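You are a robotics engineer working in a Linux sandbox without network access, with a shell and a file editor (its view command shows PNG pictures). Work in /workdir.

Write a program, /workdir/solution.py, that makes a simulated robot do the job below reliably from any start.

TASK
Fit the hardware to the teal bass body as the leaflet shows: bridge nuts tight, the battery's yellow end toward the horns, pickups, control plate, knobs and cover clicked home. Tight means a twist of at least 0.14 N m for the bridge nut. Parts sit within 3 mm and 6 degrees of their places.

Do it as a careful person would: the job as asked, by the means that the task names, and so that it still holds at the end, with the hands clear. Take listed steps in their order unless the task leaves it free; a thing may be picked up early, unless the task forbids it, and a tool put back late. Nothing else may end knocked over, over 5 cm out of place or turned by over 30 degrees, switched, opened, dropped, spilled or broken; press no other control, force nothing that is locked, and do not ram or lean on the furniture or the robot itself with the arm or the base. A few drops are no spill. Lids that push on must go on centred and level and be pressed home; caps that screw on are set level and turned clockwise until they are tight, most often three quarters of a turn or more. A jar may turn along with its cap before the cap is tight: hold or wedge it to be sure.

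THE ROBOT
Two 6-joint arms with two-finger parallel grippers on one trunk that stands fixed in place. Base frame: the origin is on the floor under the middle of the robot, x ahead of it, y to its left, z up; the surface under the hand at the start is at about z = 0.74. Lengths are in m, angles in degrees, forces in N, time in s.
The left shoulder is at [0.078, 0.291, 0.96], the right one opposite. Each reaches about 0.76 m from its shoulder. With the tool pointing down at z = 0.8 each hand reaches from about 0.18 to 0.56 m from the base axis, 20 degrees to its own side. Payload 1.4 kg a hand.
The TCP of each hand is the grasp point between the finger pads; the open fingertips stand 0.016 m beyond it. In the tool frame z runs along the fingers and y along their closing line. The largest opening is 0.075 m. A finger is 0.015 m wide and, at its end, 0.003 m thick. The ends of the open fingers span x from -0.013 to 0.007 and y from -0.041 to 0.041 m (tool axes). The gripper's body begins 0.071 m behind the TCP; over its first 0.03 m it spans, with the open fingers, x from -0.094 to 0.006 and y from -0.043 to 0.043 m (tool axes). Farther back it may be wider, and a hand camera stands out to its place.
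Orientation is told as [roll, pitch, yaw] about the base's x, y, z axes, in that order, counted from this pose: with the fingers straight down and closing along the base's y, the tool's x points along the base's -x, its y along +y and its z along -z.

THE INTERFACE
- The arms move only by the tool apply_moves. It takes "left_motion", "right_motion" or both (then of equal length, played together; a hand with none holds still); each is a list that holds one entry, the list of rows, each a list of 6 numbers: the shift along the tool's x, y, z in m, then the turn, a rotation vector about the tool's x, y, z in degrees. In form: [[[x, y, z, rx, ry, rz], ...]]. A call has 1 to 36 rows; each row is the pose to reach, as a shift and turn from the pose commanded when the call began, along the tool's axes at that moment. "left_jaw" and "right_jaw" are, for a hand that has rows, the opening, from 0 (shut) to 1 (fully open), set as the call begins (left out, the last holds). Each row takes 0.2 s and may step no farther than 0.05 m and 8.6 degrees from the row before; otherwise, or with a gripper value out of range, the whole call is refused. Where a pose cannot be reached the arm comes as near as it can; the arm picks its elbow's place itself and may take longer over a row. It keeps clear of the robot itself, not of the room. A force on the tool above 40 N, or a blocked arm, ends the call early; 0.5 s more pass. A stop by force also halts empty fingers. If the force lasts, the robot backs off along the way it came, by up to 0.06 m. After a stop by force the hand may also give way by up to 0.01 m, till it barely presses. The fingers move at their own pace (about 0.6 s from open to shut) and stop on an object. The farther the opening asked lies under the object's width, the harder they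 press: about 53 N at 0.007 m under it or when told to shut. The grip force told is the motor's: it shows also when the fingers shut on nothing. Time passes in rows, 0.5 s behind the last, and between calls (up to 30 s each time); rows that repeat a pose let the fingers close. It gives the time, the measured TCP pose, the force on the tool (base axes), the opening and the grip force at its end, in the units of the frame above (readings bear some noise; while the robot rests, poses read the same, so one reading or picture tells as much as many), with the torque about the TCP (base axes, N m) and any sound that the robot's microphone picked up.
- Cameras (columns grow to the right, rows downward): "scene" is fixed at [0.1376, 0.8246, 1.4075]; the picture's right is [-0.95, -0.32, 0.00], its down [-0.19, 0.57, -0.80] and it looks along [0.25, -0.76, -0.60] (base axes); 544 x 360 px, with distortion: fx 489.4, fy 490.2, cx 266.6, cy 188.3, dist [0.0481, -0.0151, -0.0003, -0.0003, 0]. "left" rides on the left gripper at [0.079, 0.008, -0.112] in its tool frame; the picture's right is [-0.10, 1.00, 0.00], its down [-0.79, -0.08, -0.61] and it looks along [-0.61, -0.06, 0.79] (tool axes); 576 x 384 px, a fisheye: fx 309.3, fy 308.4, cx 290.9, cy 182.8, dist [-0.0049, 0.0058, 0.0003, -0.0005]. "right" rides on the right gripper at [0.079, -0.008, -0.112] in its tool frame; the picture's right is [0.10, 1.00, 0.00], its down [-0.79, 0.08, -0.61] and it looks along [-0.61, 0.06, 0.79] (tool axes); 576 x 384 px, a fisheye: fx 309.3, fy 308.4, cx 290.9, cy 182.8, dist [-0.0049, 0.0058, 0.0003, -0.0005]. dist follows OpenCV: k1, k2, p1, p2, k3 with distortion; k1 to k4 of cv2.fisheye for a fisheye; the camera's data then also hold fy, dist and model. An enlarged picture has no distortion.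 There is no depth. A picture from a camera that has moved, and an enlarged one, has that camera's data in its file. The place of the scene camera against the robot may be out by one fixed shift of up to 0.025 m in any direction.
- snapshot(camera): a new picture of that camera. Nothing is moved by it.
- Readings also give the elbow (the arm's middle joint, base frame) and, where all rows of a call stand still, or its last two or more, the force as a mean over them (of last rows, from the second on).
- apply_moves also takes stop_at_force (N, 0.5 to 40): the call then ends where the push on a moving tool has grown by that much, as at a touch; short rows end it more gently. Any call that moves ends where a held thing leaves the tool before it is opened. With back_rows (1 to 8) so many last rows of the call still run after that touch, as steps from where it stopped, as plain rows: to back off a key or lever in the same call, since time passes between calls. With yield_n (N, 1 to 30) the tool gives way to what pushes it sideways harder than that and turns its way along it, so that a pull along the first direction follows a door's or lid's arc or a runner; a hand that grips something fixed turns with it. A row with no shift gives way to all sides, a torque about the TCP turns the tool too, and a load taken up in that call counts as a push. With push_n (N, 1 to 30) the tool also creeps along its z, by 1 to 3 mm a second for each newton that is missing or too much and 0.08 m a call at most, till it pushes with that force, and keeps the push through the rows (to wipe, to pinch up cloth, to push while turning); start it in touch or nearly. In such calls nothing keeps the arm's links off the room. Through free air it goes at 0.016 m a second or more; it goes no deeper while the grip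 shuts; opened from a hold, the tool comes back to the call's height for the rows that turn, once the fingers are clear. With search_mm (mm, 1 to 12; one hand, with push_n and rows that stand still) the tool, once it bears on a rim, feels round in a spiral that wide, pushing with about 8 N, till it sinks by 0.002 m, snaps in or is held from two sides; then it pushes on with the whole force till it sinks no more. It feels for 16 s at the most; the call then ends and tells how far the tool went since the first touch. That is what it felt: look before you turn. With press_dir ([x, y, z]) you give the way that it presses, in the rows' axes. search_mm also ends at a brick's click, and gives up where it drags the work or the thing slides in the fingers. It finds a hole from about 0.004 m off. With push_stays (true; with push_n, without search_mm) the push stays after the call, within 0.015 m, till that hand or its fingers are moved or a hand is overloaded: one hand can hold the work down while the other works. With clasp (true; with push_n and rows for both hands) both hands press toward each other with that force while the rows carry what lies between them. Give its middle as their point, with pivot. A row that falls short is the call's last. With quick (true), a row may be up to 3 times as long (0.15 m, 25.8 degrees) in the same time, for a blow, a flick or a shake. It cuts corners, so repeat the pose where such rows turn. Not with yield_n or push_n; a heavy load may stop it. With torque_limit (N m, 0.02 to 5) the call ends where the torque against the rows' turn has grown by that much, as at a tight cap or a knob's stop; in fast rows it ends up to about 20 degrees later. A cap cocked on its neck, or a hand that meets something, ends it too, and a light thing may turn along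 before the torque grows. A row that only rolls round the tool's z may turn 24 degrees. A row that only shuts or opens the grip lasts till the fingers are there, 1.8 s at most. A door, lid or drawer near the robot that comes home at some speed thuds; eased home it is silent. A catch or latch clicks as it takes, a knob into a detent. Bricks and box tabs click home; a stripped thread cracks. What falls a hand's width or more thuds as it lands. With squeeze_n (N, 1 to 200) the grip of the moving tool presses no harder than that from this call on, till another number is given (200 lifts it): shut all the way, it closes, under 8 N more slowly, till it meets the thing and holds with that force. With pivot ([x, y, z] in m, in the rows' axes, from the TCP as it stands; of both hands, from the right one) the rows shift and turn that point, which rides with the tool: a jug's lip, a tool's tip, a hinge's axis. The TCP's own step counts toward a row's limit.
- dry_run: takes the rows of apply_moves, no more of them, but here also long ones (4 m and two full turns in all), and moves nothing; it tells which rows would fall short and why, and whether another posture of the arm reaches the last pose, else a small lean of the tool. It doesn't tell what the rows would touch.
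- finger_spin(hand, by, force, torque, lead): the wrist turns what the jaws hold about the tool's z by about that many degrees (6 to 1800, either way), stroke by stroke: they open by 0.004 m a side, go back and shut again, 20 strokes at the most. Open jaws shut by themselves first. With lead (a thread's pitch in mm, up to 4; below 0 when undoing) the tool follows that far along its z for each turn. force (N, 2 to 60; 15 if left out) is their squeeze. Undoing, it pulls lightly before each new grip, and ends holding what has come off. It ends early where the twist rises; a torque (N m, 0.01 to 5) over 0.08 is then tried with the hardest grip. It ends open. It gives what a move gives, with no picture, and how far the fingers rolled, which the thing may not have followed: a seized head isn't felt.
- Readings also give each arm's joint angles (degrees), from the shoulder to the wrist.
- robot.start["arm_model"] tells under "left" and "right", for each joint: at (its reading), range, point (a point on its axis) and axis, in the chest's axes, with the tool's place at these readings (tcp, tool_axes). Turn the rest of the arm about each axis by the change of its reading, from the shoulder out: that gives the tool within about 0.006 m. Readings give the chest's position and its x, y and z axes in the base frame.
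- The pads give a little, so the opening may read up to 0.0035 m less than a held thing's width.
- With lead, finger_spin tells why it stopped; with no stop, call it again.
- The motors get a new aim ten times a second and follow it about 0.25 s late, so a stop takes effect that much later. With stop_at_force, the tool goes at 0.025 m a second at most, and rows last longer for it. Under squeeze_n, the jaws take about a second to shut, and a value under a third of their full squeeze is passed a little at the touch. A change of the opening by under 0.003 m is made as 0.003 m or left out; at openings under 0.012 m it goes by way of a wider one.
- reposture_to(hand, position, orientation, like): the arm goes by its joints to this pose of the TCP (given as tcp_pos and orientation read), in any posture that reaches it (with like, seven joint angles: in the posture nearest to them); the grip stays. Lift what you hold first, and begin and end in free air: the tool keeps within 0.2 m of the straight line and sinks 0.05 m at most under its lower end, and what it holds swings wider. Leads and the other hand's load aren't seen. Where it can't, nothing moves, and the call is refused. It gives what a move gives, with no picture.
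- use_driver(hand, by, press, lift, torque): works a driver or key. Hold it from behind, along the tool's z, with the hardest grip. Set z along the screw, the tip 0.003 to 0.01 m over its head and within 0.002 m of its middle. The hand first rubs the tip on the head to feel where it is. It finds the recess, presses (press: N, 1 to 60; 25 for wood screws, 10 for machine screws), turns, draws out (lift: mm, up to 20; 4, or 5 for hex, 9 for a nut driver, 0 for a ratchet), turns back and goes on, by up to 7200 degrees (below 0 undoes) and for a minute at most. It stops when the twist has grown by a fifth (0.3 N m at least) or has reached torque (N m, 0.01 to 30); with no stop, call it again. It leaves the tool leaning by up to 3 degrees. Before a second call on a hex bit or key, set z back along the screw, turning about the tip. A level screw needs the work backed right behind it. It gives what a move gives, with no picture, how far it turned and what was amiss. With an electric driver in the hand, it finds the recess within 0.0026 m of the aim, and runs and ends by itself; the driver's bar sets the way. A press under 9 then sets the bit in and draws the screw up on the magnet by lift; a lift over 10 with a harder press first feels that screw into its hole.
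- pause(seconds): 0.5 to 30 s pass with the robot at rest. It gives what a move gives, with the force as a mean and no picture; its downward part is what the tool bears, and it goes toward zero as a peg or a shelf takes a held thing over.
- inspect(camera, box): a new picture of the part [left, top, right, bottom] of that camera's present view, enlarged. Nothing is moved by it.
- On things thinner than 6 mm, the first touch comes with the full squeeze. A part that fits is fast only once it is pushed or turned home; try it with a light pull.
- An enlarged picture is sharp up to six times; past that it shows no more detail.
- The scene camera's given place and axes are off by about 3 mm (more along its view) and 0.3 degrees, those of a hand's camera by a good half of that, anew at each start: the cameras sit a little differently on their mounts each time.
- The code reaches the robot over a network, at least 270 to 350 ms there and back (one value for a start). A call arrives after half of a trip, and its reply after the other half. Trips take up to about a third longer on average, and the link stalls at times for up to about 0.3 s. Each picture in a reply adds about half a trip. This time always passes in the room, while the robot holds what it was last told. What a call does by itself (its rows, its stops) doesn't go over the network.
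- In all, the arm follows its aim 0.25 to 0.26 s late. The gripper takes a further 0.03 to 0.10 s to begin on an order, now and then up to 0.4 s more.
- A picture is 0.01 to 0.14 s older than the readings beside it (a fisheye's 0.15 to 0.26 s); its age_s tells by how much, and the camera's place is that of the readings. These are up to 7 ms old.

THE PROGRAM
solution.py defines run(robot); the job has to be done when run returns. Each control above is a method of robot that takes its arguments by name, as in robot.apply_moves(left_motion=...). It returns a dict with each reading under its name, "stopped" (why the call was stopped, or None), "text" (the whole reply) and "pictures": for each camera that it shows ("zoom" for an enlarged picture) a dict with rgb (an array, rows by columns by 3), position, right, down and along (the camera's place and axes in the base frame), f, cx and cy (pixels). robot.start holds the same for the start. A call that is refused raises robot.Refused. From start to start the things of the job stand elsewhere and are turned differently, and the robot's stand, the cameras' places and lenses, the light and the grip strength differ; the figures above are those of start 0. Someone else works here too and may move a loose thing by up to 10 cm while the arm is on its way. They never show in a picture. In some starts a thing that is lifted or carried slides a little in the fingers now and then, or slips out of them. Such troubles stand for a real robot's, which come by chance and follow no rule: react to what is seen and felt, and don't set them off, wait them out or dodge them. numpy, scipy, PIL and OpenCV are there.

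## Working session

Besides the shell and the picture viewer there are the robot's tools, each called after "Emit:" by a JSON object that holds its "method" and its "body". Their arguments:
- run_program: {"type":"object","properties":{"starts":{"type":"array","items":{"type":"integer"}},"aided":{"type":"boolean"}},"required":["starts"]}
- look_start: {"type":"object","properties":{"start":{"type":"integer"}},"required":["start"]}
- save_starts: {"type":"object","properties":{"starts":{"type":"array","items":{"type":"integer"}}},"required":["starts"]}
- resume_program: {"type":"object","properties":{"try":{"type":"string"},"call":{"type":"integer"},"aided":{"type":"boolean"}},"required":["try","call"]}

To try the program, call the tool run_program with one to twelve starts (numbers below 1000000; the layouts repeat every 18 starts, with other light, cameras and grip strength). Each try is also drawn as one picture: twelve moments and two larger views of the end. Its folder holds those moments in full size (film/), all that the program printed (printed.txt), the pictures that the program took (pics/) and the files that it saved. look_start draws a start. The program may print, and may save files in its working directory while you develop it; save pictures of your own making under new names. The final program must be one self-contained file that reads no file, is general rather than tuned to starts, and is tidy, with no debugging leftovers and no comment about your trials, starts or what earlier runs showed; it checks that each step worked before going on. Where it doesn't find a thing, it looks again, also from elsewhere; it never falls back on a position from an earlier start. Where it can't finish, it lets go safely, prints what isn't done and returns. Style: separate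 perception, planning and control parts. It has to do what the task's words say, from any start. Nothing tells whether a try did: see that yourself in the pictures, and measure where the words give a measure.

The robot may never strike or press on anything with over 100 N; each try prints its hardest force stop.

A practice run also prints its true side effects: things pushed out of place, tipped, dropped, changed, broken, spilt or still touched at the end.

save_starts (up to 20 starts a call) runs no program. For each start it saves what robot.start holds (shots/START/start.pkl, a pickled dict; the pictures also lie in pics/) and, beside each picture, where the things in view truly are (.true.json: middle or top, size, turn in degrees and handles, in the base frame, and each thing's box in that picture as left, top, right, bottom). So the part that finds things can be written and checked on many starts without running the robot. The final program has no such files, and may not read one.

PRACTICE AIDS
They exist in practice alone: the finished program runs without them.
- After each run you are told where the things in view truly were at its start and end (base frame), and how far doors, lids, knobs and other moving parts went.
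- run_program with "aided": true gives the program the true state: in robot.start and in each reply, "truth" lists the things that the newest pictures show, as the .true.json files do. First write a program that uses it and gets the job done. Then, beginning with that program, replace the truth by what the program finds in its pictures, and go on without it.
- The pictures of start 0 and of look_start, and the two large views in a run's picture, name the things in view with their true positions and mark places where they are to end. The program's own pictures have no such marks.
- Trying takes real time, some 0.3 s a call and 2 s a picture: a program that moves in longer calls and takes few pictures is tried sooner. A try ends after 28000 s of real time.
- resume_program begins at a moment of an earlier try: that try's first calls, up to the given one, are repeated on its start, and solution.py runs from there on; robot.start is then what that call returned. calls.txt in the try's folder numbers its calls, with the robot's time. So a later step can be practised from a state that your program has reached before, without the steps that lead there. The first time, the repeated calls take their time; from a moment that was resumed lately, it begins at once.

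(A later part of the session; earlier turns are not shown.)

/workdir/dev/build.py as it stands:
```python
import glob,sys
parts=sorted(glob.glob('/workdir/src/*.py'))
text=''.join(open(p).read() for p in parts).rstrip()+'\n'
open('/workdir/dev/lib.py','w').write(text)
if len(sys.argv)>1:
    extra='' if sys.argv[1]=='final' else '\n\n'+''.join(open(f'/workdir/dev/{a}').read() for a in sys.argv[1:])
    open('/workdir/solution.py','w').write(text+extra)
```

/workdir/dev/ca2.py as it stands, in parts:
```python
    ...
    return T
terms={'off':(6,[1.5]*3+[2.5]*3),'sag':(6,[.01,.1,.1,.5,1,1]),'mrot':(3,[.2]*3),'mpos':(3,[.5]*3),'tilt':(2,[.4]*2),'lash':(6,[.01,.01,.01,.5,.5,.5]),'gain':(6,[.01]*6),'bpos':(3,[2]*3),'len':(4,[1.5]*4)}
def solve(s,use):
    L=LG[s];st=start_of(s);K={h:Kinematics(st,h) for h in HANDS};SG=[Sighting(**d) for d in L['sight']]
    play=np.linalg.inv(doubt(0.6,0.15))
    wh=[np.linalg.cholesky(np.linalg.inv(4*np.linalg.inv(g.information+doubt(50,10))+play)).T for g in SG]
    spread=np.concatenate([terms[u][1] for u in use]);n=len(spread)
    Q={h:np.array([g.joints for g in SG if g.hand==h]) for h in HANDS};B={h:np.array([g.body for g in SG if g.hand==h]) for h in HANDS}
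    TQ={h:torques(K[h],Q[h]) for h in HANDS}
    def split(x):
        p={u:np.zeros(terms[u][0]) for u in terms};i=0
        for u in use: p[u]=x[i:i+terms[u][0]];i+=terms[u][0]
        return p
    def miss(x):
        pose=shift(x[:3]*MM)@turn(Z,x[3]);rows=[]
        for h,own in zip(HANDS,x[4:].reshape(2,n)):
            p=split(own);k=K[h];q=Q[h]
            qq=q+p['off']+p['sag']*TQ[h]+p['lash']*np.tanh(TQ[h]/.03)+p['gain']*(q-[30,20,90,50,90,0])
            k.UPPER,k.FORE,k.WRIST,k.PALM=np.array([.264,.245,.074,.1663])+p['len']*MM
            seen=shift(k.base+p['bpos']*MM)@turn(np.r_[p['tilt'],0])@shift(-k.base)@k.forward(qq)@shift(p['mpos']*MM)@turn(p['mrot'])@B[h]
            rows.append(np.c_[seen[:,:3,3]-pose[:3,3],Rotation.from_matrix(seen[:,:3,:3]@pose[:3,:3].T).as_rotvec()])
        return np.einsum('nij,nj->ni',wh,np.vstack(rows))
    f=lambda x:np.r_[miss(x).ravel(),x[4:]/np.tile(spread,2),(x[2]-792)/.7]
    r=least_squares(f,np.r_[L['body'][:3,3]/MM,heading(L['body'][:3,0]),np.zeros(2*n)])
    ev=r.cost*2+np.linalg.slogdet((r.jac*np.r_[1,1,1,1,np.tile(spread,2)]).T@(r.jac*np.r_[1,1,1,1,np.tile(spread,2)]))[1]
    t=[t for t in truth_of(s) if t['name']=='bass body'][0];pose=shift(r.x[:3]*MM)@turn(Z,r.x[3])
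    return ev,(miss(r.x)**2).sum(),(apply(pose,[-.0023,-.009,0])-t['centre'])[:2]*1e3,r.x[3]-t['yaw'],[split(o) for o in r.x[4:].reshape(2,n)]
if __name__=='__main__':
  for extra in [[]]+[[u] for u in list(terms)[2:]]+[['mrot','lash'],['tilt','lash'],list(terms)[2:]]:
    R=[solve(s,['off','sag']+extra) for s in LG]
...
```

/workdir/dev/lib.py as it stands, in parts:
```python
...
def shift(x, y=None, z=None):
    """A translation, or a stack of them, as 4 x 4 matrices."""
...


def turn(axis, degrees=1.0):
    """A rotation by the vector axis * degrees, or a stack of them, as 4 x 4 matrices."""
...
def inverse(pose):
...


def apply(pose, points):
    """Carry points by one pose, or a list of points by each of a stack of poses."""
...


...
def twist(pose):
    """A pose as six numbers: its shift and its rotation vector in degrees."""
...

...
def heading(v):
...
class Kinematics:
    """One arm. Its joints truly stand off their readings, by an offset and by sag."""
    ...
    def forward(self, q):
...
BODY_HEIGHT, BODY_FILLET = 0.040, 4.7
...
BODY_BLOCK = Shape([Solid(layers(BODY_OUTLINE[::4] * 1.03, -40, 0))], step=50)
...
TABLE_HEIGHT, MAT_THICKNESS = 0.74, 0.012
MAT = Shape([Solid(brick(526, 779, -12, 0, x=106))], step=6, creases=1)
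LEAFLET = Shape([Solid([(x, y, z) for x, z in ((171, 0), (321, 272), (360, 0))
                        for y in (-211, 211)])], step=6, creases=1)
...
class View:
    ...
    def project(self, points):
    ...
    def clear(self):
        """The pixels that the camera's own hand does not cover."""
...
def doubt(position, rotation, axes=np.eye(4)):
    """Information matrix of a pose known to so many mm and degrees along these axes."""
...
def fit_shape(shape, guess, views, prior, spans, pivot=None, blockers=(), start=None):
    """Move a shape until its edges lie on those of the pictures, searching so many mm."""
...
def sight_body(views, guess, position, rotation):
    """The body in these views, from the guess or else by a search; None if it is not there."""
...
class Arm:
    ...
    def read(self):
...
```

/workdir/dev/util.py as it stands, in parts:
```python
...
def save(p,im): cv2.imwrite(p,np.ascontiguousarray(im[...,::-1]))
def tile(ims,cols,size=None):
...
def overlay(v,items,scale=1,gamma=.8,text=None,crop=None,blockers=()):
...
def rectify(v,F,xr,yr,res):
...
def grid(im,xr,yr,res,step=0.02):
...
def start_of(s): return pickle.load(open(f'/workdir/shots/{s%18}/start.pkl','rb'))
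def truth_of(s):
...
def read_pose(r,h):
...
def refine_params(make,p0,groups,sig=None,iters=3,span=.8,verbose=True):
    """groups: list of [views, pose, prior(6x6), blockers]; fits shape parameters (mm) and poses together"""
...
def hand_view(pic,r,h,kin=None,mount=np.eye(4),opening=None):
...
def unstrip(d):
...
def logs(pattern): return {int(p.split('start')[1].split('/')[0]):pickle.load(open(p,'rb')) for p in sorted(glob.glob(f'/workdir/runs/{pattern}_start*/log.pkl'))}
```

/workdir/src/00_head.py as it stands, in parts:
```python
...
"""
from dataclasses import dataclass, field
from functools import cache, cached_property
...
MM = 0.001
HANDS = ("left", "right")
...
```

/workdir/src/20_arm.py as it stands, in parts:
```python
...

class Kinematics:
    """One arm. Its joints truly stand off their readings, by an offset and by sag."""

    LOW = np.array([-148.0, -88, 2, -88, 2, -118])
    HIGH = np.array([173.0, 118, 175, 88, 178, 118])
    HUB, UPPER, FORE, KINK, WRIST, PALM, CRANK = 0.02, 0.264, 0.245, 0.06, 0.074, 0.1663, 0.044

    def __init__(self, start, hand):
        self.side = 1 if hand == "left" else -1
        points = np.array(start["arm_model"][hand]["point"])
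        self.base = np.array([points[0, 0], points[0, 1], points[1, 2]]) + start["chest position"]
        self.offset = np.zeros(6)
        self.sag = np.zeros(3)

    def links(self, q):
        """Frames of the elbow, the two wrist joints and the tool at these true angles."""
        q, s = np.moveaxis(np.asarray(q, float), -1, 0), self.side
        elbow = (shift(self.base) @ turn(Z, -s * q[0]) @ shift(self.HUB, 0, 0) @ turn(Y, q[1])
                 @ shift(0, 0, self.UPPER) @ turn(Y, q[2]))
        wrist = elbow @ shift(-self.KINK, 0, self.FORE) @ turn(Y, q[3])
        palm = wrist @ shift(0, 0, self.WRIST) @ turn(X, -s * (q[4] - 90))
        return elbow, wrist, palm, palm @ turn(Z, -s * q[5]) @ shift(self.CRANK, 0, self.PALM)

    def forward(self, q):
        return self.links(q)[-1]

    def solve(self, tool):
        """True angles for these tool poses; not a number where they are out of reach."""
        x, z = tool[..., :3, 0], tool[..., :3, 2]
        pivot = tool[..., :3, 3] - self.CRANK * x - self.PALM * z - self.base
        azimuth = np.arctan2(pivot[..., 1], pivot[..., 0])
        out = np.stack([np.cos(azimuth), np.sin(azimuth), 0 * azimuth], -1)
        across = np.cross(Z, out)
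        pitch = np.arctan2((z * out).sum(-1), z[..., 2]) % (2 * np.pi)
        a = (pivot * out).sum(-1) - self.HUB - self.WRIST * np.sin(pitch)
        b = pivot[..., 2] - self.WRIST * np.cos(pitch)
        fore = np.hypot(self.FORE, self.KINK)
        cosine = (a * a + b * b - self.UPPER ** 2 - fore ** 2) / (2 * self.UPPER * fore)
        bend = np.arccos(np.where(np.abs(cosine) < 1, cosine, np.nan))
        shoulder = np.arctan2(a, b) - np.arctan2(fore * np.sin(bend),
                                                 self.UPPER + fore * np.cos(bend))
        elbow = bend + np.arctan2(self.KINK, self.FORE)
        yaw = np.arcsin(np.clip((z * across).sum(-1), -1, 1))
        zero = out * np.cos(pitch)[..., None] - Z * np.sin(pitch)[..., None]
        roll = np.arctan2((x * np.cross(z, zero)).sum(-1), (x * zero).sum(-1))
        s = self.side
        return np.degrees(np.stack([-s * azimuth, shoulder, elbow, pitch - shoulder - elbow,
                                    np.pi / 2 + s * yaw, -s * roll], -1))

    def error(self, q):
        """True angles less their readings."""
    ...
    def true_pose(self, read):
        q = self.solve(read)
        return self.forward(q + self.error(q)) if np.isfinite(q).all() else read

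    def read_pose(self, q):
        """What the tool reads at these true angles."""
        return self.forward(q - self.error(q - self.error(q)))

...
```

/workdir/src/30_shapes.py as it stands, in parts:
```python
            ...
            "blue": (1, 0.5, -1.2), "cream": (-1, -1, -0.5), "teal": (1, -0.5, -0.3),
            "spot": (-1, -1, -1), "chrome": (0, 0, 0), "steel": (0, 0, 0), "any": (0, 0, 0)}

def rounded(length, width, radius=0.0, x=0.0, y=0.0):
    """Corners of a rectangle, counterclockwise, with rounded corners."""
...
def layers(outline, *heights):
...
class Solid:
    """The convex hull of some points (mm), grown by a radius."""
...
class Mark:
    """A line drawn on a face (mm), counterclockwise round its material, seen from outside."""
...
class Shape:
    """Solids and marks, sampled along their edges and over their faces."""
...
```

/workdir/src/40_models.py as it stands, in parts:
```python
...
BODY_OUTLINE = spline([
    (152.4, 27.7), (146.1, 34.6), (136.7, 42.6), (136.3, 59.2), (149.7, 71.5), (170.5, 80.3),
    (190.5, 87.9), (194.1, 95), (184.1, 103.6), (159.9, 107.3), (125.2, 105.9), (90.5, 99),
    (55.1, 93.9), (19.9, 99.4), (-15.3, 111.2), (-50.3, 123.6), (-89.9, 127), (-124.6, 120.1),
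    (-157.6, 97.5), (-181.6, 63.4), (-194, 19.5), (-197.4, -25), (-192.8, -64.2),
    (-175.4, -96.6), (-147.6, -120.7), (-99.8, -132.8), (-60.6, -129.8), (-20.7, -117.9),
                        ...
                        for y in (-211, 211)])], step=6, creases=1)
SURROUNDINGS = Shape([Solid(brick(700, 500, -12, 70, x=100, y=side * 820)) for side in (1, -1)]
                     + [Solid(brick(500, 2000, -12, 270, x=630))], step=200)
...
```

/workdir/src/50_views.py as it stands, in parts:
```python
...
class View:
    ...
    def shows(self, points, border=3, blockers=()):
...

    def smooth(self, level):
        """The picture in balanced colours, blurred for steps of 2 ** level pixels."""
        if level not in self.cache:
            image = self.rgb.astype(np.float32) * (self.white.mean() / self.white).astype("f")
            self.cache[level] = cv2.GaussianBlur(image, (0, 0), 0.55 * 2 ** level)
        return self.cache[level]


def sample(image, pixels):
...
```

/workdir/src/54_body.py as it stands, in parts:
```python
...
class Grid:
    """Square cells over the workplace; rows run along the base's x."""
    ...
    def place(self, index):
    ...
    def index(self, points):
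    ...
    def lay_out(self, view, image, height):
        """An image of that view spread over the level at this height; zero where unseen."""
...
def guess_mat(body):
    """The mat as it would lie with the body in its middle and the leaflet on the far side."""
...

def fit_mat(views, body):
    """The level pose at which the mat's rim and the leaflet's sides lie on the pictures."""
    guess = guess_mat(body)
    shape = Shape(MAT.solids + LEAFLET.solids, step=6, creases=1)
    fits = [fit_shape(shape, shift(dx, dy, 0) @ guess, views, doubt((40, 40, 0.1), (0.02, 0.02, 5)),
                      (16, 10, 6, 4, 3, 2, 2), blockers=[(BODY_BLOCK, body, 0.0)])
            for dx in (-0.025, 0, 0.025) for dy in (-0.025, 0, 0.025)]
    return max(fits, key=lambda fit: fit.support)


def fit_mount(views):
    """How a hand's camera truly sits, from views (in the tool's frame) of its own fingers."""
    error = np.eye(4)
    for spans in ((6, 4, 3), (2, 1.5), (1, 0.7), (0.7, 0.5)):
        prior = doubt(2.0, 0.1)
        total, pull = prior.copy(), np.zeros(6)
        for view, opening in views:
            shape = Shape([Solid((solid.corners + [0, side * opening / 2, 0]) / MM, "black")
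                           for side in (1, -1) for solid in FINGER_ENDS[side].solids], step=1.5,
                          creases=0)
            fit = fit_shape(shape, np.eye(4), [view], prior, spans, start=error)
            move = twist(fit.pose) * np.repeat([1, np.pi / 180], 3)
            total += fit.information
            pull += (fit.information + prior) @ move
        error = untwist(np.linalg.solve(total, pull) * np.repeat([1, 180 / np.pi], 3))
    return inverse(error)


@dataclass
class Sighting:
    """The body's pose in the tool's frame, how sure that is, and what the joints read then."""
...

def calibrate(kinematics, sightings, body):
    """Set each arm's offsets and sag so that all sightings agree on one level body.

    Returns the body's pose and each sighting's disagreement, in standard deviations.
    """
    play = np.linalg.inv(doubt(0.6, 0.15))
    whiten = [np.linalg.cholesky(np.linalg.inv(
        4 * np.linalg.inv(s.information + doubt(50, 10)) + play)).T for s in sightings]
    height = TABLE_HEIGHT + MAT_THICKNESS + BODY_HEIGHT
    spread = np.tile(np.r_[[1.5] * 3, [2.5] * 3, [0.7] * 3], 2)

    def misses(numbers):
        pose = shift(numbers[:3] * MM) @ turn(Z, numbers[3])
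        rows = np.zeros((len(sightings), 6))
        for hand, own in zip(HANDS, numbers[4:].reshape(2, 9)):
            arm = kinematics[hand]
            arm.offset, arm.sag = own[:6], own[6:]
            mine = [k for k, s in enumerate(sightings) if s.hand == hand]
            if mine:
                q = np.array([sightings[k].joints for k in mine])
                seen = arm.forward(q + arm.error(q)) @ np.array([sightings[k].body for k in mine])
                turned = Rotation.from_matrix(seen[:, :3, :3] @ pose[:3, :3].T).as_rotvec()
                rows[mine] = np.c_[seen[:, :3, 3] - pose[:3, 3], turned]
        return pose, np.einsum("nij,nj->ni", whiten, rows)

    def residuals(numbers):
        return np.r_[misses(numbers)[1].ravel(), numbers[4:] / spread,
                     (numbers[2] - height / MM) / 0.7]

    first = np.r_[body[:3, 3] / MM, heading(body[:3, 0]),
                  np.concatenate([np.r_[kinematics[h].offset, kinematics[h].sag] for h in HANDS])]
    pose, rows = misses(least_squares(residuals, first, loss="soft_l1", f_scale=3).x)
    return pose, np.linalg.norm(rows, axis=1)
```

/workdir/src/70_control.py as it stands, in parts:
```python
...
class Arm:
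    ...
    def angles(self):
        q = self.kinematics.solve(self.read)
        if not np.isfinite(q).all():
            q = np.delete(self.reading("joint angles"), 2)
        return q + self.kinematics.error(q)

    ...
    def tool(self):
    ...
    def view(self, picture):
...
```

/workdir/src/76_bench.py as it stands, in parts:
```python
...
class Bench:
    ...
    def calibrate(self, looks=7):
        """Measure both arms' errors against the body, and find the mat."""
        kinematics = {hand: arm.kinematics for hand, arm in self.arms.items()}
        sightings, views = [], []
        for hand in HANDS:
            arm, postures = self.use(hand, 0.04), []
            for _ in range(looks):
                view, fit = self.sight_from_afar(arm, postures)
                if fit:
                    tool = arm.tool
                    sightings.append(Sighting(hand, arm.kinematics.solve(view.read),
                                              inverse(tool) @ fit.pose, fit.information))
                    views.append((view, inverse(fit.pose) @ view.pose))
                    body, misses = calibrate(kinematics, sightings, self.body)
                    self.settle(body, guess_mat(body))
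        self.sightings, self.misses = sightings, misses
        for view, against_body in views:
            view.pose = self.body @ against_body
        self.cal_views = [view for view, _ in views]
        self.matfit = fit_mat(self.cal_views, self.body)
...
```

View /tmp/a.png

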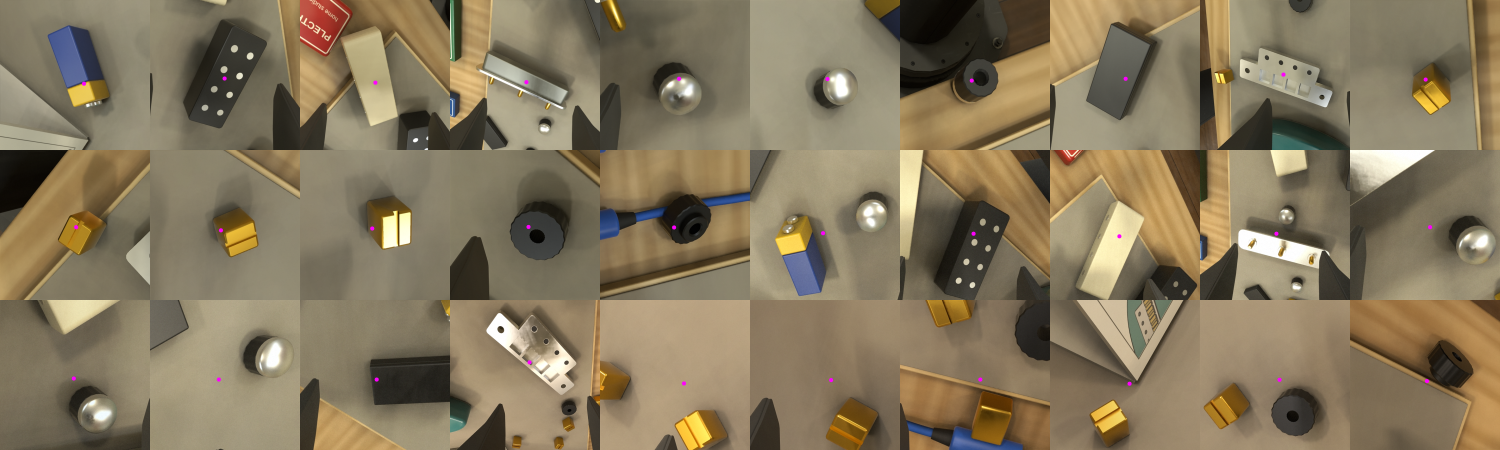

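```bash
cd /workdir/dev && cat > /tmp/c4.py <<'E'
import sys;sys.path.insert(0,'/workdir/dev')
from util import *
for s in range(18):
    st=start_of(s);t=[t for t in truth_of(s) if t['name']=='bass body'][0]
    T=shift(t['centre'])@turn(Z,t['yaw'])@shift(.0023,.009,.01)
    out=[]
    for h in HANDS:
        k=Kinematics(st,h);q=np.delete(st[h+'_joint angles'],2);A=read_pose(st,h)
        e=k.solve(A)-q
        v=hand_view(st['pictures'][h],st,h);f=sight_body([v],None,0,0)
        if f is None: out.append('none');continue
        true=T@inverse(f.pose)@A
        out.append('%.2f %s %s %s'%(abs(e).max(),((true[:3,3]-A[:3,3])*1e3).round(0),twist(true@inverse(A))[3:].round(1),(k.solve(true)-k.solve(A)).round(1)))
    print(s,' | '.join(out))
E
python3 /tmp/c4.py
```

```text
0 0.03 [ 7. -4.  1.] [ 0.5 -2.8  0.9] [ 0.8 -0.4 -0.1 -1.7  1.8  1.7] | 0.11 [6. 1. 0.] [-0.3 -2.5  0.7] [ 0.5 -0.6  0.3 -1.7  1.6 -0.3]
1 none | 0.06 [ 8.  1. -4.] [-0.4  0.4 -1.7] [ 1.3  1.1 -0.1 -0.9  0.6  3. ]
2 0.06 [ 7.  1. -2.] [ 1.1 -1.6  3.1] [-0.2  0.3 -0.1 -0.9  1.8  2.9] | 0.06 [ 5. -1.  1.] [ 2.2 -0.7  1.6] [-1.2 -0.1 -0.2 -1.  -2.  -2.7]
3 0.17 [10. 10.  1.] [1.9 2.5 2.2] [-2.6  2.8 -3.6  3.9 -0.4 -0.4] | 0.08 [6. 1. 0.] [ 2.2 -0.7  0.3] [-1.1 -0.2  0.  -1.4 -1.7 -1.4]
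4 0.06 [10.  2.  1.] [-0.6 -0.3  5.2] [ 0.   2.6 -3.2  0.8 -0.6  5.3] | 0.07 [7. 5. 4.] [0.7 2.9 1.2] [ 2.   3.5 -4.3  3.8  0.6  0.8]
5 0.07 [ 5. -3.  1.] [0.3 0.3 0.8] [ 1.1  0.9 -1.1  0.3  0.4  1.9] | 0.05 [ 5. -4.  3.] [-1.4  0.  -1.5] [ 0.4  0.7 -1.4 -0.1  1.1  2. ]
6 0.08 [-7.  2.  1.] [-0.7  1.4 -1.1] [-0.3 -0.6  0.7  0.8 -1.2 -1.4] | 0.08 [-10.  14.   4.] [ 3.9 -3.3 -4.9] [ 1.7 -5.5  5.3 -4.8 -1.4  6.6]
7 0.12 [10.  6.  2.] [ 1.5  1.2 -5. ] [-1.2  3.1 -4.3  3.   0.3 -6.2] | 0.09 [ 5. -3. -2.] [-1.2 -0.2 -3.4] [-0.5  0.7 -0.5 -0.1  1.2  2.8]
8 0.04 [-0. -6. -0.] [-1.6 -0.6 -1.2] [ 0.4 -0.4  0.6 -1.7 -0.6 -0.8] | 0.05 [ 8. -0. -1.] [ 0.8 -1.7 -1.8] [-0.7  0.2 -0.3 -1.6 -0.9  1.1]
9 0.14 [ 4. -4.  2.] [ 0.4 -2.4  1.7] [ 0.9 -0.2 -0.5 -0.7  1.9  2.5] | 0.07 [9. 6. 1.] [1.4 2.1 1.1] [ 2.2  2.9 -3.1  2.7  0.2  1.1]
10 0.10 [10.  8.  1.] [ 0.6 -2.5 -0.8] [-0.6  0.4 -0.9 -2.  -0.7 -1.4] | 0.06 [ 7. -4.  0.] [-0.1  1.1  0.6] [-0.9  2.2 -2.7  1.5 -0.2 -1.6]
11 0.06 [11.  1. -2.] [-0.4  1.5 -2.4] [ 1.   3.5 -3.2  1.2  0.2 -1.4] | 0.07 [ 6. -1. -1.] [ 0.4 -1.7 -2.2] [-0.4  0.6 -0.7 -0.8 -1.5  1.8]
12 0.04 [8. 2. 1.] [ 1.7  0.2 -0.4] [-0.6  2.3 -2.7  1.7  1.2 -0.9] | 0.06 [8. 2. 0.] [-1.9 -3.7  2.2] [ 1.7 -0.2 -0.3 -1.7  3.5 -0.6]
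13 0.04 [ 8.  3. -1.] [ 0.3 -0.7 -0.7] [ 0.2  1.2 -1.1 -0.8  0.  -0.5] | 0.04 [13.  8. -6.] [ 3.8 -1.7  1.6] [ 0.8  1.8 -0.9  0.6 -3.9 -0.9]
14 0.08 [ 1. -8. -2.] [-1.2 -1.9 -0.7] [ 1.1 -0.6  0.9 -2.5  0.6  0.3] | 0.06 [ 7. -0.  2.] [-0.7  0.1  3.8] [ 0.6  2.  -2.8  1.   0.6 -3.2]
15 0.21 [ 9.  6. -1.] [ 2.5  2.2 -2.2] [-0.9  4.4 -5.5  4.3  1.  -3.2] | 0.05 [ 10. -10.  -0.] [-1.3  4.   1.3] [-2.5  5.1 -5.4  4.6 -0.6 -3.9]
16 0.13 [ 5. -1.  2.] [0.5 2.  0.2] [ 1.3  2.6 -3.   2.1  1.3  1.4] | 0.10 [ 4. -8. -2.] [-0.1 -3.8 -1.5] [-2.2 -0.8  0.8 -2.9 -2.5 -0.6]
17 0.07 [9. 5. 2.] [ 1.4  0.7 -2.4] [-0.7  2.7 -3.4  2.   0.9 -3.1] | 0.05 [  8. -11.  -2.] [-2.   3.  -0.3] [-2.6  3.  -2.5  3.1 -0.3 -2.4]
```

```bash
cd /workdir/dev && python3 - <<'E'
import re
s=open('ca2.py').read()
s=s.replace("'len':(4,[1.5]*4)}","'len':(4,[1.5]*4),'hrot':(3,[3]*3),'wrot':(3,[3]*3),'wide':(6,[4]*6),'tpos':(3,[5]*3),'bigb':(3,[15]*3),'bigsag':(6,[.01,1,1,1,1,1]),'biglash':(6,[.01,1,1,1,1,1])}")
s=s.replace("qq=q+p['off']+p['sag']*TQ[h]+p['lash']*","qq=q+p['off']+p['wide']+(p['sag']+p['bigsag'])*TQ[h]+(p['lash']+p['biglash'])*")
s=s.replace("seen=shift(k.base+p['bpos']*MM)@turn(np.r_[p['tilt'],0])@shift(-k.base)@k.forward(qq)@shift(p['mpos']*MM)@turn(p['mrot'])@B[h]",
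"F=k.forward(qq);F[:,:3,:3]=turn(p['wrot'])[:3,:3]@F[:,:3,:3]\n            seen=shift(k.base+(p['bpos']+p['bigb'])*MM)@turn(np.r_[p['tilt'],0])@shift(-k.base)@F@shift((p['mpos']+p['tpos'])*MM)@turn(p['mrot']+p['hrot'])@B[h]")
s=s.replace("-.009,0]","-.002,0]")
s=s.replace("[[]]+[[u] for u in list(terms)[2:]]+[['mrot','lash'],['tilt','lash'],list(terms)[2:]]","[[]]+[[u] for u in list(terms)[9:]]+[['wide','hrot'],['wide','mpos','mrot'],['wide','tilt'],['wide','mpos','mrot','tilt']]")
open('ca2.py','w').write(s)
E
python3 ca2.py
```

```text
[] [('222 chi 95', array([ 7. , -0.6]), np.float64(0.07)), ('278 chi 131', array([ 4.9, 11.4]), np.float64(2.18))]
      [(array([ 0.5 , -0.82,  0.7 , -2.27,  1.29,  1.18]), array([ 0.  ,  0.04, -0.03,  0.41,  0.31, -0.3 ])), (array([ 0.  , -0.85,  0.3 , -1.57,  0.99, -0.97]), array([ 0.  ,  0.06, -0.01,  0.47,  0.57, -0.26])), (array([-3.2 , -0.74,  0.36,  0.49, -1.59, -2.43]), array([-0.  ,  0.09,  0.06,  0.79,  1.34,  0.2 ])), (array([ 1.1 , -0.79, -0.41, -4.22, -1.89,  3.9 ]), array([0.  , 0.06, 0.04, 0.73, 1.29, 0.22]))]
['hrot'] [('218 chi 56', array([ 7. , -0.3]), np.float64(-0.01)), ('284 chi 103', array([ 5.3, 11.1]), np.float64(2.05))]
      [array([-0.1 , -0.19, -0.59]), array([ 0.06, -0.41, -0.42]), array([-0.2 , -0.29, -0.5 ]), array([-0.2 , -0.15,  1.06])]
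['wrot'] [('219 chi 55', array([ 6.4, -1.2]), np.float64(-0.09)), ('285 chi 105', array([ 5.4, 11.1]), np.float64(1.94))]
      [array([ 0.05, -0.55, -0.05]), array([-0.46, -0.79, -0.02]), array([ 0.04, -0.67, -0.48]), array([-0.35, -0.28, -0.06])]
['wide'] [('240 chi 95', array([ 6.9, -0.7]), np.float64(0.06)), ('288 chi 131', array([ 4.9, 11.5]), np.float64(2.19))]
      [array([ 0.44, -0.75,  0.64, -1.64,  0.93,  0.85]), array([ 0.  , -0.78,  0.3 , -1.14,  0.71, -0.7 ]), array([-2.83, -0.69,  0.35,  0.35, -1.15, -1.76]), array([ 0.98, -0.69, -0.37, -3.04, -1.35,  2.81])]
['tpos'] [('217 chi 59', array([ 8.2, -0.6]), np.float64(-0.01)), ('244 chi 71', array([ 4. , 10.8]), np.float64(2.16))]
      [array([-0.75,  0.76,  1.51]), array([-1.34, -0.02,  1.52]), array([-2.15,  0.94, -0.77]), array([-1.02, -0.08, -1.51])]
['bigb'] [('228 chi 84', array([7.3, 0.8]), np.float64(0.29)), ('272 chi 117', array([6.8, 2.6]), np.float64(0.35))]
      [array([-0.98, -1.88,  2.56]), array([0.98, 1.88, 0.24]), array([9.4 , 0.91, 4.56]), array([-9.4 , -0.91,  0.73])]
['bigsag'] [('243 chi 95', array([ 6.9, -0.7]), np.float64(0.06)), ('293 chi 130', array([ 4.7, 11.4]), np.float64(2.18))]
      [array([-0.  ,  0.04, -0.04,  0.36,  0.16, -0.2 ]), array([-0.  ,  0.07, -0.01,  0.41,  0.29, -0.2 ]), array([0.  , 0.1 , 0.07, 0.69, 0.71, 0.2 ]), array([0.  , 0.07, 0.04, 0.62, 0.68, 0.19])]
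['biglash'] [('245 chi 93', array([ 6.9, -0.7]), np.float64(0.06)), ('278 chi 108', array([ 5.2, 11.8]), np.float64(2.2))]
      [array([ 0.  , -0.27,  0.2 , -0.08,  0.03, -0.09]), array([-0.  , -0.27,  0.1 , -0.22, -0.02, -0.08]), array([-0.  , -0.21,  0.13,  0.46,  0.26,  0.03]), array([ 0.  , -0.1 , -0.08,  0.41, -0.21,  0.06])]
['wide', 'hrot'] [('236 chi 56', array([ 6.9, -0.3]), np.float64(-0.01)), ('295 chi 103', array([ 5.3, 11.2]), np.float64(2.06))]
['wide', 'mpos', 'mrot'] [('213 chi 50', array([ 7.3, -0.5]), np.float64(-0.04)), ('251 chi 70', array([ 4.8, 11.3]), np.float64(2.13))]
['wide', 'tilt'] [('212 chi 53', array([ 7.2, -0.9]), np.float64(0.04)), ('257 chi 91', array([ 5.5, 10.4]), np.float64(2.02))]
['wide', 'mpos', 'mrot', 'tilt'] [('191 chi 19', array([ 7.2, -0.7]), np.float64(-0.07)), ('220 chi 32', array([ 5.4, 10.1]), np.float64(1.94))]
```

```bash
cd /workdir && python3 - <<'E'
s=open('src/20_arm.py').read()
a=s.index('class Kinematics');b=s.index('    def links')
s=s[:a]+'''class Kinematics:
    """One arm. It truly stands off its readings: in its foot, its joints and its hand."""

    LOW = np.array([-148.0, -88, 2, -88, 2, -118])
    HIGH = np.array([173.0, 118, 175, 88, 178, 118])
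    HUB, UPPER, FORE, KINK, WRIST, PALM, CRANK = 0.02, 0.264, 0.245, 0.06, 0.074, 0.1663, 0.044
    # How large its errors may be (mm, degrees): the joints' offsets and sag, foot and hand.
    SPREAD = np.r_[[1.5] * 3, [3.0] * 3, [0.7] * 3, 10, 10, 4, 0.5, 0.5, [1.0] * 3, [0.25] * 3]

    def __init__(self, start, hand):
        self.side = 1 if hand == "left" else -1
        points = np.array(start["arm_model"][hand]["point"])
        self.base = np.array([points[0, 0], points[0, 1], points[1, 2]]) + start["chest position"]
        self.set_errors(np.zeros(len(self.SPREAD)))
        self.ideal = copy(self)

    def set_errors(self, errors):
        self.errors = errors
        self.offset, self.sag, foot, lean, slip, skew = np.split(errors, [6, 9, 12, 14, 17])
        self.foot = shift(self.base + foot * MM) @ turn(np.r_[lean, 0])
        self.hand = shift(slip * MM) @ turn(skew)

'''+s[b:]
s=s.replace("elbow = (shift(self.base) @ turn(Z","elbow = (self.foot @ turn(Z")
s=s.replace("        return elbow, wrist, palm, palm @ turn(Z, -s * q[5]) @ shift(self.CRANK, 0, self.PALM)",
"        tool = palm @ turn(Z, -s * q[5]) @ shift(self.CRANK, 0, self.PALM) @ self.hand\n        return elbow, wrist, palm, tool")
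s=s.replace("        x, z = tool[..., :3, 0], tool[..., :3, 2]\n        pivot = tool[..., :3, 3] - self.CRANK * x - self.PALM * z - self.base",
"        tool = inverse(self.foot) @ tool @ inverse(self.hand)\n        x, z = tool[..., :3, 0], tool[..., :3, 2]\n        pivot = tool[..., :3, 3] - self.CRANK * x - self.PALM * z")
s=s.replace('''        q = self.solve(read)
        return self.forward(q + self.error(q)) if np.isfinite(q).all() else read''','''        q = self.ideal.solve(read)
        return self.forward(q + self.error(q))''')
s=s.replace("return self.forward(q - self.error(q - self.error(q)))","return self.ideal.forward(q - self.error(q - self.error(q)))")
open('src/20_arm.py','w').write(s)
s=open('src/00_head.py').read()
s=s.replace("from dataclasses","from copy import copy\nfrom dataclasses")
open('src/00_head.py','w').write(s)
s=open('src/54_body.py').read()
a=s.index('def calibrate')
s=s[:a]+'''def calibrate(kinematics, sightings, body):
    """Set both arms' errors so that all sightings agree on one level body.

    Returns the body's pose and each sighting's disagreement, in standard deviations.
    """
    play = np.linalg.inv(doubt(0.4, 0.1))
    whiten = np.array([np.linalg.cholesky(np.linalg.inv(
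        4 * np.linalg.inv(s.information + doubt(50, 10)) + play)).T for s in sightings])
    height = TABLE_HEIGHT + MAT_THICKNESS + BODY_HEIGHT
    joints, seen = np.array([s.joints for s in sightings]), np.array([s.body for s in sightings])

    def misses(numbers):
        pose = shift(*numbers[:2] * MM, height) @ turn(Z, numbers[2])
        rows, drift = np.zeros((len(sightings), 6)), []
        for hand, errors in zip(HANDS, numbers[3:].reshape(2, -1)):
            arm, mine = kinematics[hand], [s.hand == hand for s in sightings]
            arm.set_errors(errors * arm.SPREAD)
            q = np.vstack([WORKING, joints[mine]])
            tools = arm.forward(q + arm.error(q))
            drift.append((tools[0] - arm.ideal.forward(WORKING))[:3, 3])
            if any(mine):
                placed = tools[1:] @ seen[mine]
                turned = Rotation.from_matrix(placed[:, :3, :3] @ pose[:3, :3].T).as_rotvec()
                rows[mine] = np.c_[placed[:, :3, 3] - pose[:3, 3], turned]
        return pose, np.einsum("nij,nj->ni", whiten, rows), np.ravel(drift)

    def residuals(numbers):
        _, rows, drift = misses(numbers)
        return np.r_[rows.ravel(), numbers[3:], drift / (5 * MM)]

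    first = np.r_[body[:2, 3] / MM, heading(body[:3, 0]),
                  np.concatenate([kinematics[h].errors / Kinematics.SPREAD for h in HANDS])]
    best = least_squares(residuals, first, loss="soft_l1", f_scale=3, ftol=1e-3).x
    pose, rows, _ = misses(best)
    return pose, np.linalg.norm(rows, axis=1)


'''
s=s.replace('''@dataclass
class Sighting:''','''WORKING = np.array([28.0, 15, 100, 65, 90, 28])


@dataclass
class Sighting:''')
open('src/54_body.py','w').write(s)
s=open('src/70_control.py').read()
s=s.replace("q = self.kinematics.solve(self.read)","q = self.kinematics.ideal.solve(self.read)")
open('src/70_control.py','w').write(s)
s=open('src/76_bench.py').read()
s=s.replace("arm.kinematics.solve(view.read)","arm.kinematics.ideal.solve(view.read)")
open('src/76_bench.py','w').write(s)
E
python3 dev/build.py; cd dev; cat > ca.py <<'E'
from util import *
LG=logs('009');ims=[]
for s,L in LG.items():
    st=start_of(s);K={h:Kinematics(st,h) for h in HANDS};SG=[Sighting(**d) for d in L['sight']]
    t0=time.time();body,d=calibrate(K,SG,L['body']);print(time.time()-t0,d)
    t=[t for t in truth_of(s) if t['name']=='bass body'][0]
    print((apply(body,[-.0016,-.0029,0])-t['centre'])[:2]*1e3,heading(body[:3,0])-t['yaw'])
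    for k in K.values(): print(k.errors)
    V=[unstrip(v) for v in L['cal']]
    for v in V: v.pose=body@inverse(L['body'])@v.pose
    for sh,name in((MAT,'mat'),(LEAFLET,'leaf')):
        g=guess_mat(body)
        fits=[fit_shape(sh, shift(dx, dy, 0) @ g, V, doubt((40, 40, 0.1), (0.02, 0.02, 5)),(16, 10, 6, 4, 3, 2, 2), blockers=[(BODY_BLOCK, body, 0.0)]) for dx in (-0.025, 0, 0.025) for dy in (-0.025, 0, 0.025)]
        for f in sorted(fits,key=lambda f:-f.support)[:4]: print(name,round(f.support,2),(twist(inverse(body)@f.pose)*[1e3,1e3,1e3,1,1,1])[[0,1,5]])
        if name=='mat': m=max(fits,key=lambda f:f.support).pose
    top=[]
    for v in V:
        im=rectify(v,m,(-.25,.45),(-.48,.48),.0015);top.append(im)
    ims.append(grid(np.median(top,0).astype(np.uint8),(-.25,.45),(-.48,.48),.0015,.1))
    ims.append(overlay(V[1],[(MAT,m),(LEAFLET,m)]))
    ims.append(overlay(V[5],[(MAT,m),(LEAFLET,m)]))
    ims.append(overlay(V[8],[(MAT,m),(LEAFLET,m)]))
save('/tmp/a.png',tile(ims[1:4]+ims[5:],3))
E
python3 ca.py
```

```text
0.6703794002532959 [1.62 1.68 0.98 3.18 1.41 2.3  1.84 2.5  1.78 0.98 1.3  1.35 1.12 2.12]
[1.46 0.43] 0.08474813548249926
[ 0.24 -0.29  0.66 -2.49  1.22  1.11  0.19  0.26  1.58 -5.94 -0.48  1.14  0.11 -0.35 -0.07  0.31  0.11 -0.1  -0.24 -0.02]
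[ 0.14 -0.58  0.53 -1.38  0.91 -0.57  0.48 -0.09  0.31 -3.79  2.23 -0.84 -0.26 -0.54 -0.73  0.02 -0.25  0.05 -0.32 -0.  ]
mat 0.49 [ 0.5   1.26 90.3 ]
mat 0.49 [ 0.49  1.28 90.3 ]
mat 0.49 [ 0.42  1.31 90.3 ]
mat 0.33 [  0.49 -25.67  90.1 ]
leaf 0.56 [ 0.56  1.45 90.22]
leaf 0.52 [ 1.15 -3.12 90.33]
leaf 0.46 [-9.23 -0.32 88.87]
leaf 0.37 [15.59  3.23 90.26]
0.8245277404785156 [2.03 1.28 3.16 1.44 2.26 1.94 1.32 2.47 1.63 2.69 1.52 3.03 0.85 2.98]
[ 1.89 -4.98] 0.20958265356445338
[-0.93  1.25 -0.48  0.64 -1.62 -1.98  0.    1.54  1.17  2.91 -5.45  0.97  0.01 -1.01 -1.79  0.54 -0.49 -0.13 -0.24 -0.01]
[ -0.37  -0.56  -0.25  -4.15  -1.98   4.4    0.08   0.18   1.15 -14.52  -9.05   0.    -0.55  -0.15  -0.65  -0.8   -1.21  -0.24  -0.11   0.06]
mat 0.34 [-33.04  23.69 -87.81]
mat 0.31 [ 26.67  25.3  -88.11]
mat 0.31 [-24.15 -25.93 -88.97]
mat 0.31 [ 31.75 -25.63 -89.39]
leaf 0.55 [-36.12 -37.44 -86.04]
leaf 0.55 [-36.12 -37.44 -86.04]
leaf 0.33 [  6.62 -35.06 -86.  ]
leaf 0.25 [-13.11  -1.59 -93.69]
```

View /tmp/a.png

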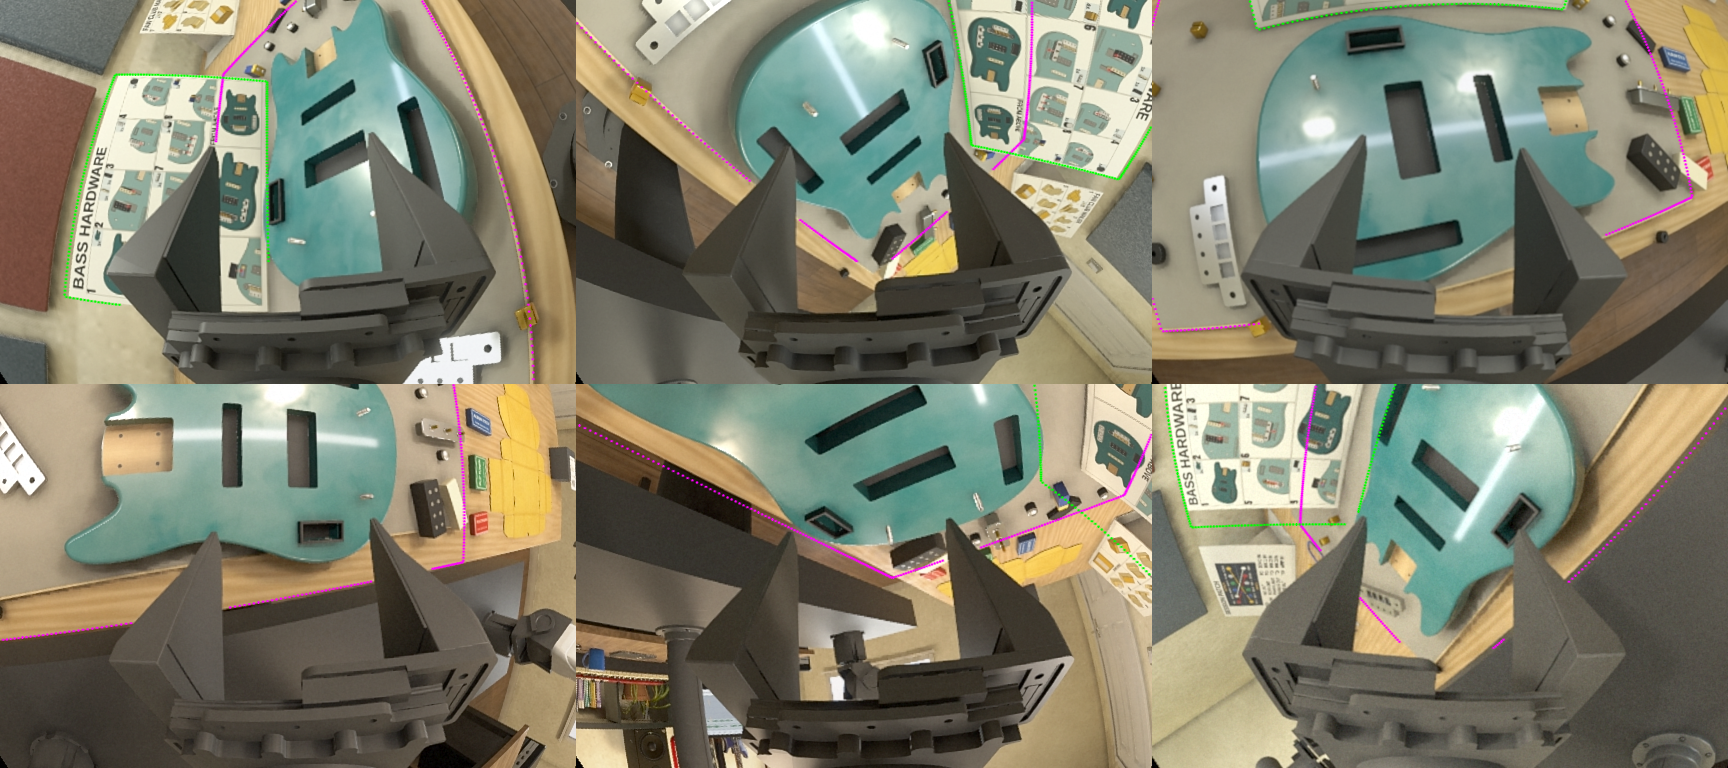

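```bash
cd /workdir/dev && cat > mo.py <<'E'
from util import *
LG=logs('009');ims=[]
for s,L in LG.items():
    V=[unstrip(v) for v in L['cal']+L['survey']];g=guess_mat(L['body'])
    xr,yr,res=(-.28,.46),(-.52,.52),.00125
    xs=np.arange(xr[0],xr[1],res);ys=np.arange(yr[1],yr[0],-res);X_,Y_=np.meshgrid(xs,ys);P=apply(g,np.stack([X_,Y_,0*X_],-1))
    acc=0;ws=1e-9
    for v in V:
        uv=v.project(P).astype(np.float32);c=cv2.remap(v.clear().astype(np.float32),uv,None,cv2.INTER_LINEAR)
        d=v.eye-P;w=c*(d[...,2]/np.linalg.norm(d,axis=2)**3/20)**6
        acc=acc+cv2.remap(v.rgb,uv,None,cv2.INTER_LINEAR)*w[...,None];ws=ws+w
    ims.append(grid((acc/(ws[...,None])).astype(np.uint8),xr,yr,res,.1))
save('/tmp/a.png',np.hstack(ims))
E
python3 mo.py
```

```text
(no output)
```

View /tmp/a.png

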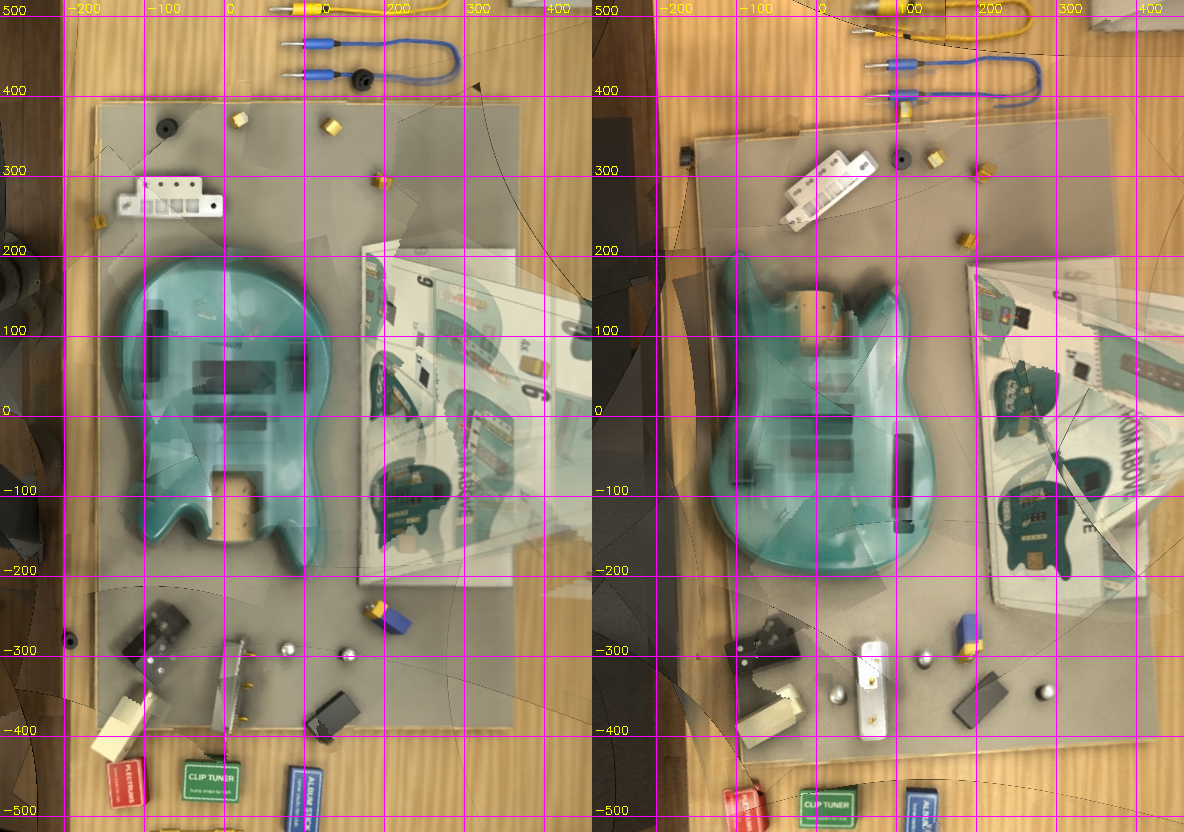

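```bash
cd /workdir && python3 - <<'E'
s=open('src/54_body.py').read()
a=s.index('def fit_mat');b=s.index('def fit_mount')
s=s[:a]+'''def mat_colour(views, body):
    """The mat's colour in these views, taken all round the body."""
    ring = apply(body, layers(BODY_OUTLINE * 1.2, -BODY_HEIGHT / MM) * MM)
    blockers = [(BODY_BLOCK, body, 0.0)]
    colours = np.vstack([sample(view.rgb, view.project(ring[view.shows(ring, 3, blockers)]))
                         for view in views]).astype(float) + 1
    warmth = colours[:, 0] / colours[:, 2]
    plain = (warmth < np.percentile(warmth, 70)) & (colours[:, 0] > 0.85 * colours[:, 1])
    return np.median(colours[plain], 0) if plain.any() else np.full(3, 128.0)


def wooden(view):
    """How much each pixel has the table's colour, from -1 for the mat's grey to 1."""
    red, green, blue = np.log(np.moveaxis(view.smooth(0), -1, 0) + 4)
    return np.clip((red - blue - 0.2) / 0.15, -1, 1) * (red > 3.8) * (red > green - 0.08)


def fit_mat(views, body):
    """The level pose at which the mat's rim and the leaflet's sides lie on the pictures."""
    guess, grid, half = guess_mat(body), Grid(0.004), 130
    seen = np.clip(sum(grid.lay_out(view, view.clear() * wooden(view), guess[2, 3])
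                       for view in views), -2, 2)
    seen, near = np.pad(seen, half), np.linalg.norm(grid.points(0) - guess[:3, 3] * [1, 1, 0], axis=2)
    best = (-np.inf, guess)
    for yaw in heading(guess[:3, 0]) + np.arange(-10, 10.1, 1.0):
        pattern = np.zeros((2 * half + 1,) * 2, np.float32)
        for grown, value in ((40, 1), (0, -1), (-40, 0)):
            outline = rounded(526 + grown, 779 + grown, 0, 106) * MM @ turn(Z, yaw)[:2, :2].T
            cells = np.round((outline[:, ::-1] / grid.cell + half) * 16).astype(np.int32)
            cv2.fillPoly(pattern, [cells], value, shift=4)
        score = np.where(near < 0.1, cv2.matchTemplate(seen, pattern, cv2.TM_CCORR), -np.inf)
        if score.max() > best[0]:
            x, y = grid.place(np.unravel_index(score.argmax(), score.shape))
            best = (score.max(), shift(x, y, guess[2, 3]) @ turn(Z, yaw))
    return fit_shape(MAT_LINES, best[1], views, doubt((5, 5, 0.1), (0.02, 0.02, 1)),
                     (6, 4, 3, 2, 2), blockers=[(BODY_BLOCK, body, 0.0)])


'''+s[b:]
open('src/54_body.py','w').write(s)
s=open('src/40_models.py').read()
s=s.replace("SURROUNDINGS = ",'''MAT_LINES = Shape(LEAFLET.solids, [Mark(layers(rounded(522, 776, 0, 106), 0), "grey")], 6, 1)
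SURROUNDINGS = ''')
open('src/40_models.py','w').write(s)
s=open('src/30_shapes.py').read()
s=s.replace('''"spot": (-1, -1, -1), ''','''"spot": (-1, -1, -1), "grey": (1, 0.3, -0.7),
            ''')
open('src/30_shapes.py','w').write(s)
s=open('src/50_views.py').read()
s=s.replace("if level not in self.cache:\n            image","if level not in self.cache:\n            image")
s=s.replace('''    def smooth(self, level):''','''    def balance(self, white):
        self.white, self.cache = white, {}

    def smooth(self, level):''')
open('src/50_views.py','w').write(s)
E
python3 dev/build.py; cd dev; cat > ca.py <<'E'
from util import *
LG=logs('009');ims=[]
for s,L in LG.items():
    body=L['body']
    V=[unstrip(v) for v in L['cal']]
    for h in HANDS:
        w=mat_colour([v for v in V if v.hand==h],body);print(w)
        for v in V:
            if v.hand==h: v.balance(w)
    t0=time.time();f=fit_mat(V,body);m=f.pose;print(time.time()-t0,round(f.support,2),(twist(inverse(body)@f.pose)*[1e3,1e3,1e3,1,1,1])[[0,1,5]])
    def mk(a,b,c,d,e,f,g,h): return Shape([Solid([(x, y, z) for x, z in ((a, 0), (b, c), (d, 0)) for y in (-e, e)])],[Mark(layers(rounded(f, g, 0, h), 0), "grey")], 6, 1)
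    refine_params(mk,dict(a=171,b=321,c=272,d=360,e=211,f=522,g=776,h=106),[[V,m,doubt((5, 5, 0.1), (0.02, 0.02, 1)),[(BODY_BLOCK, body, 0.0)]]],span=3)
    for k in (1,5,8): ims.append(overlay(V[k],[(MAT_LINES,m)]))
save('/tmp/a.png',tile(ims,3,(480,320)))
E
python3 ca.py
```

```text
[160. 153. 130.]
[140. 134. 111.]
1.466186285018921 0.52 [-0.52  0.1  90.05]
support 0.55 a=171.69(1.10) b=324.83(1.12) c=271.08(0.18) d=358.78(1.80) e=210.73(0.07) f=517.46(0.44) g=770.76(0.31) h=104.26(1.10)
[162. 143. 115.]
[164.  151.5 123.5]
1.290414571762085 0.5 [-35.91 -36.72 -86.06]
support 0.55 a=171.03(1.13) b=326.27(1.15) c=273.88(0.17) d=359.75(2.00) e=211.40(0.08) f=515.96(0.66) g=771.68(0.25) h=102.75(1.15)
```

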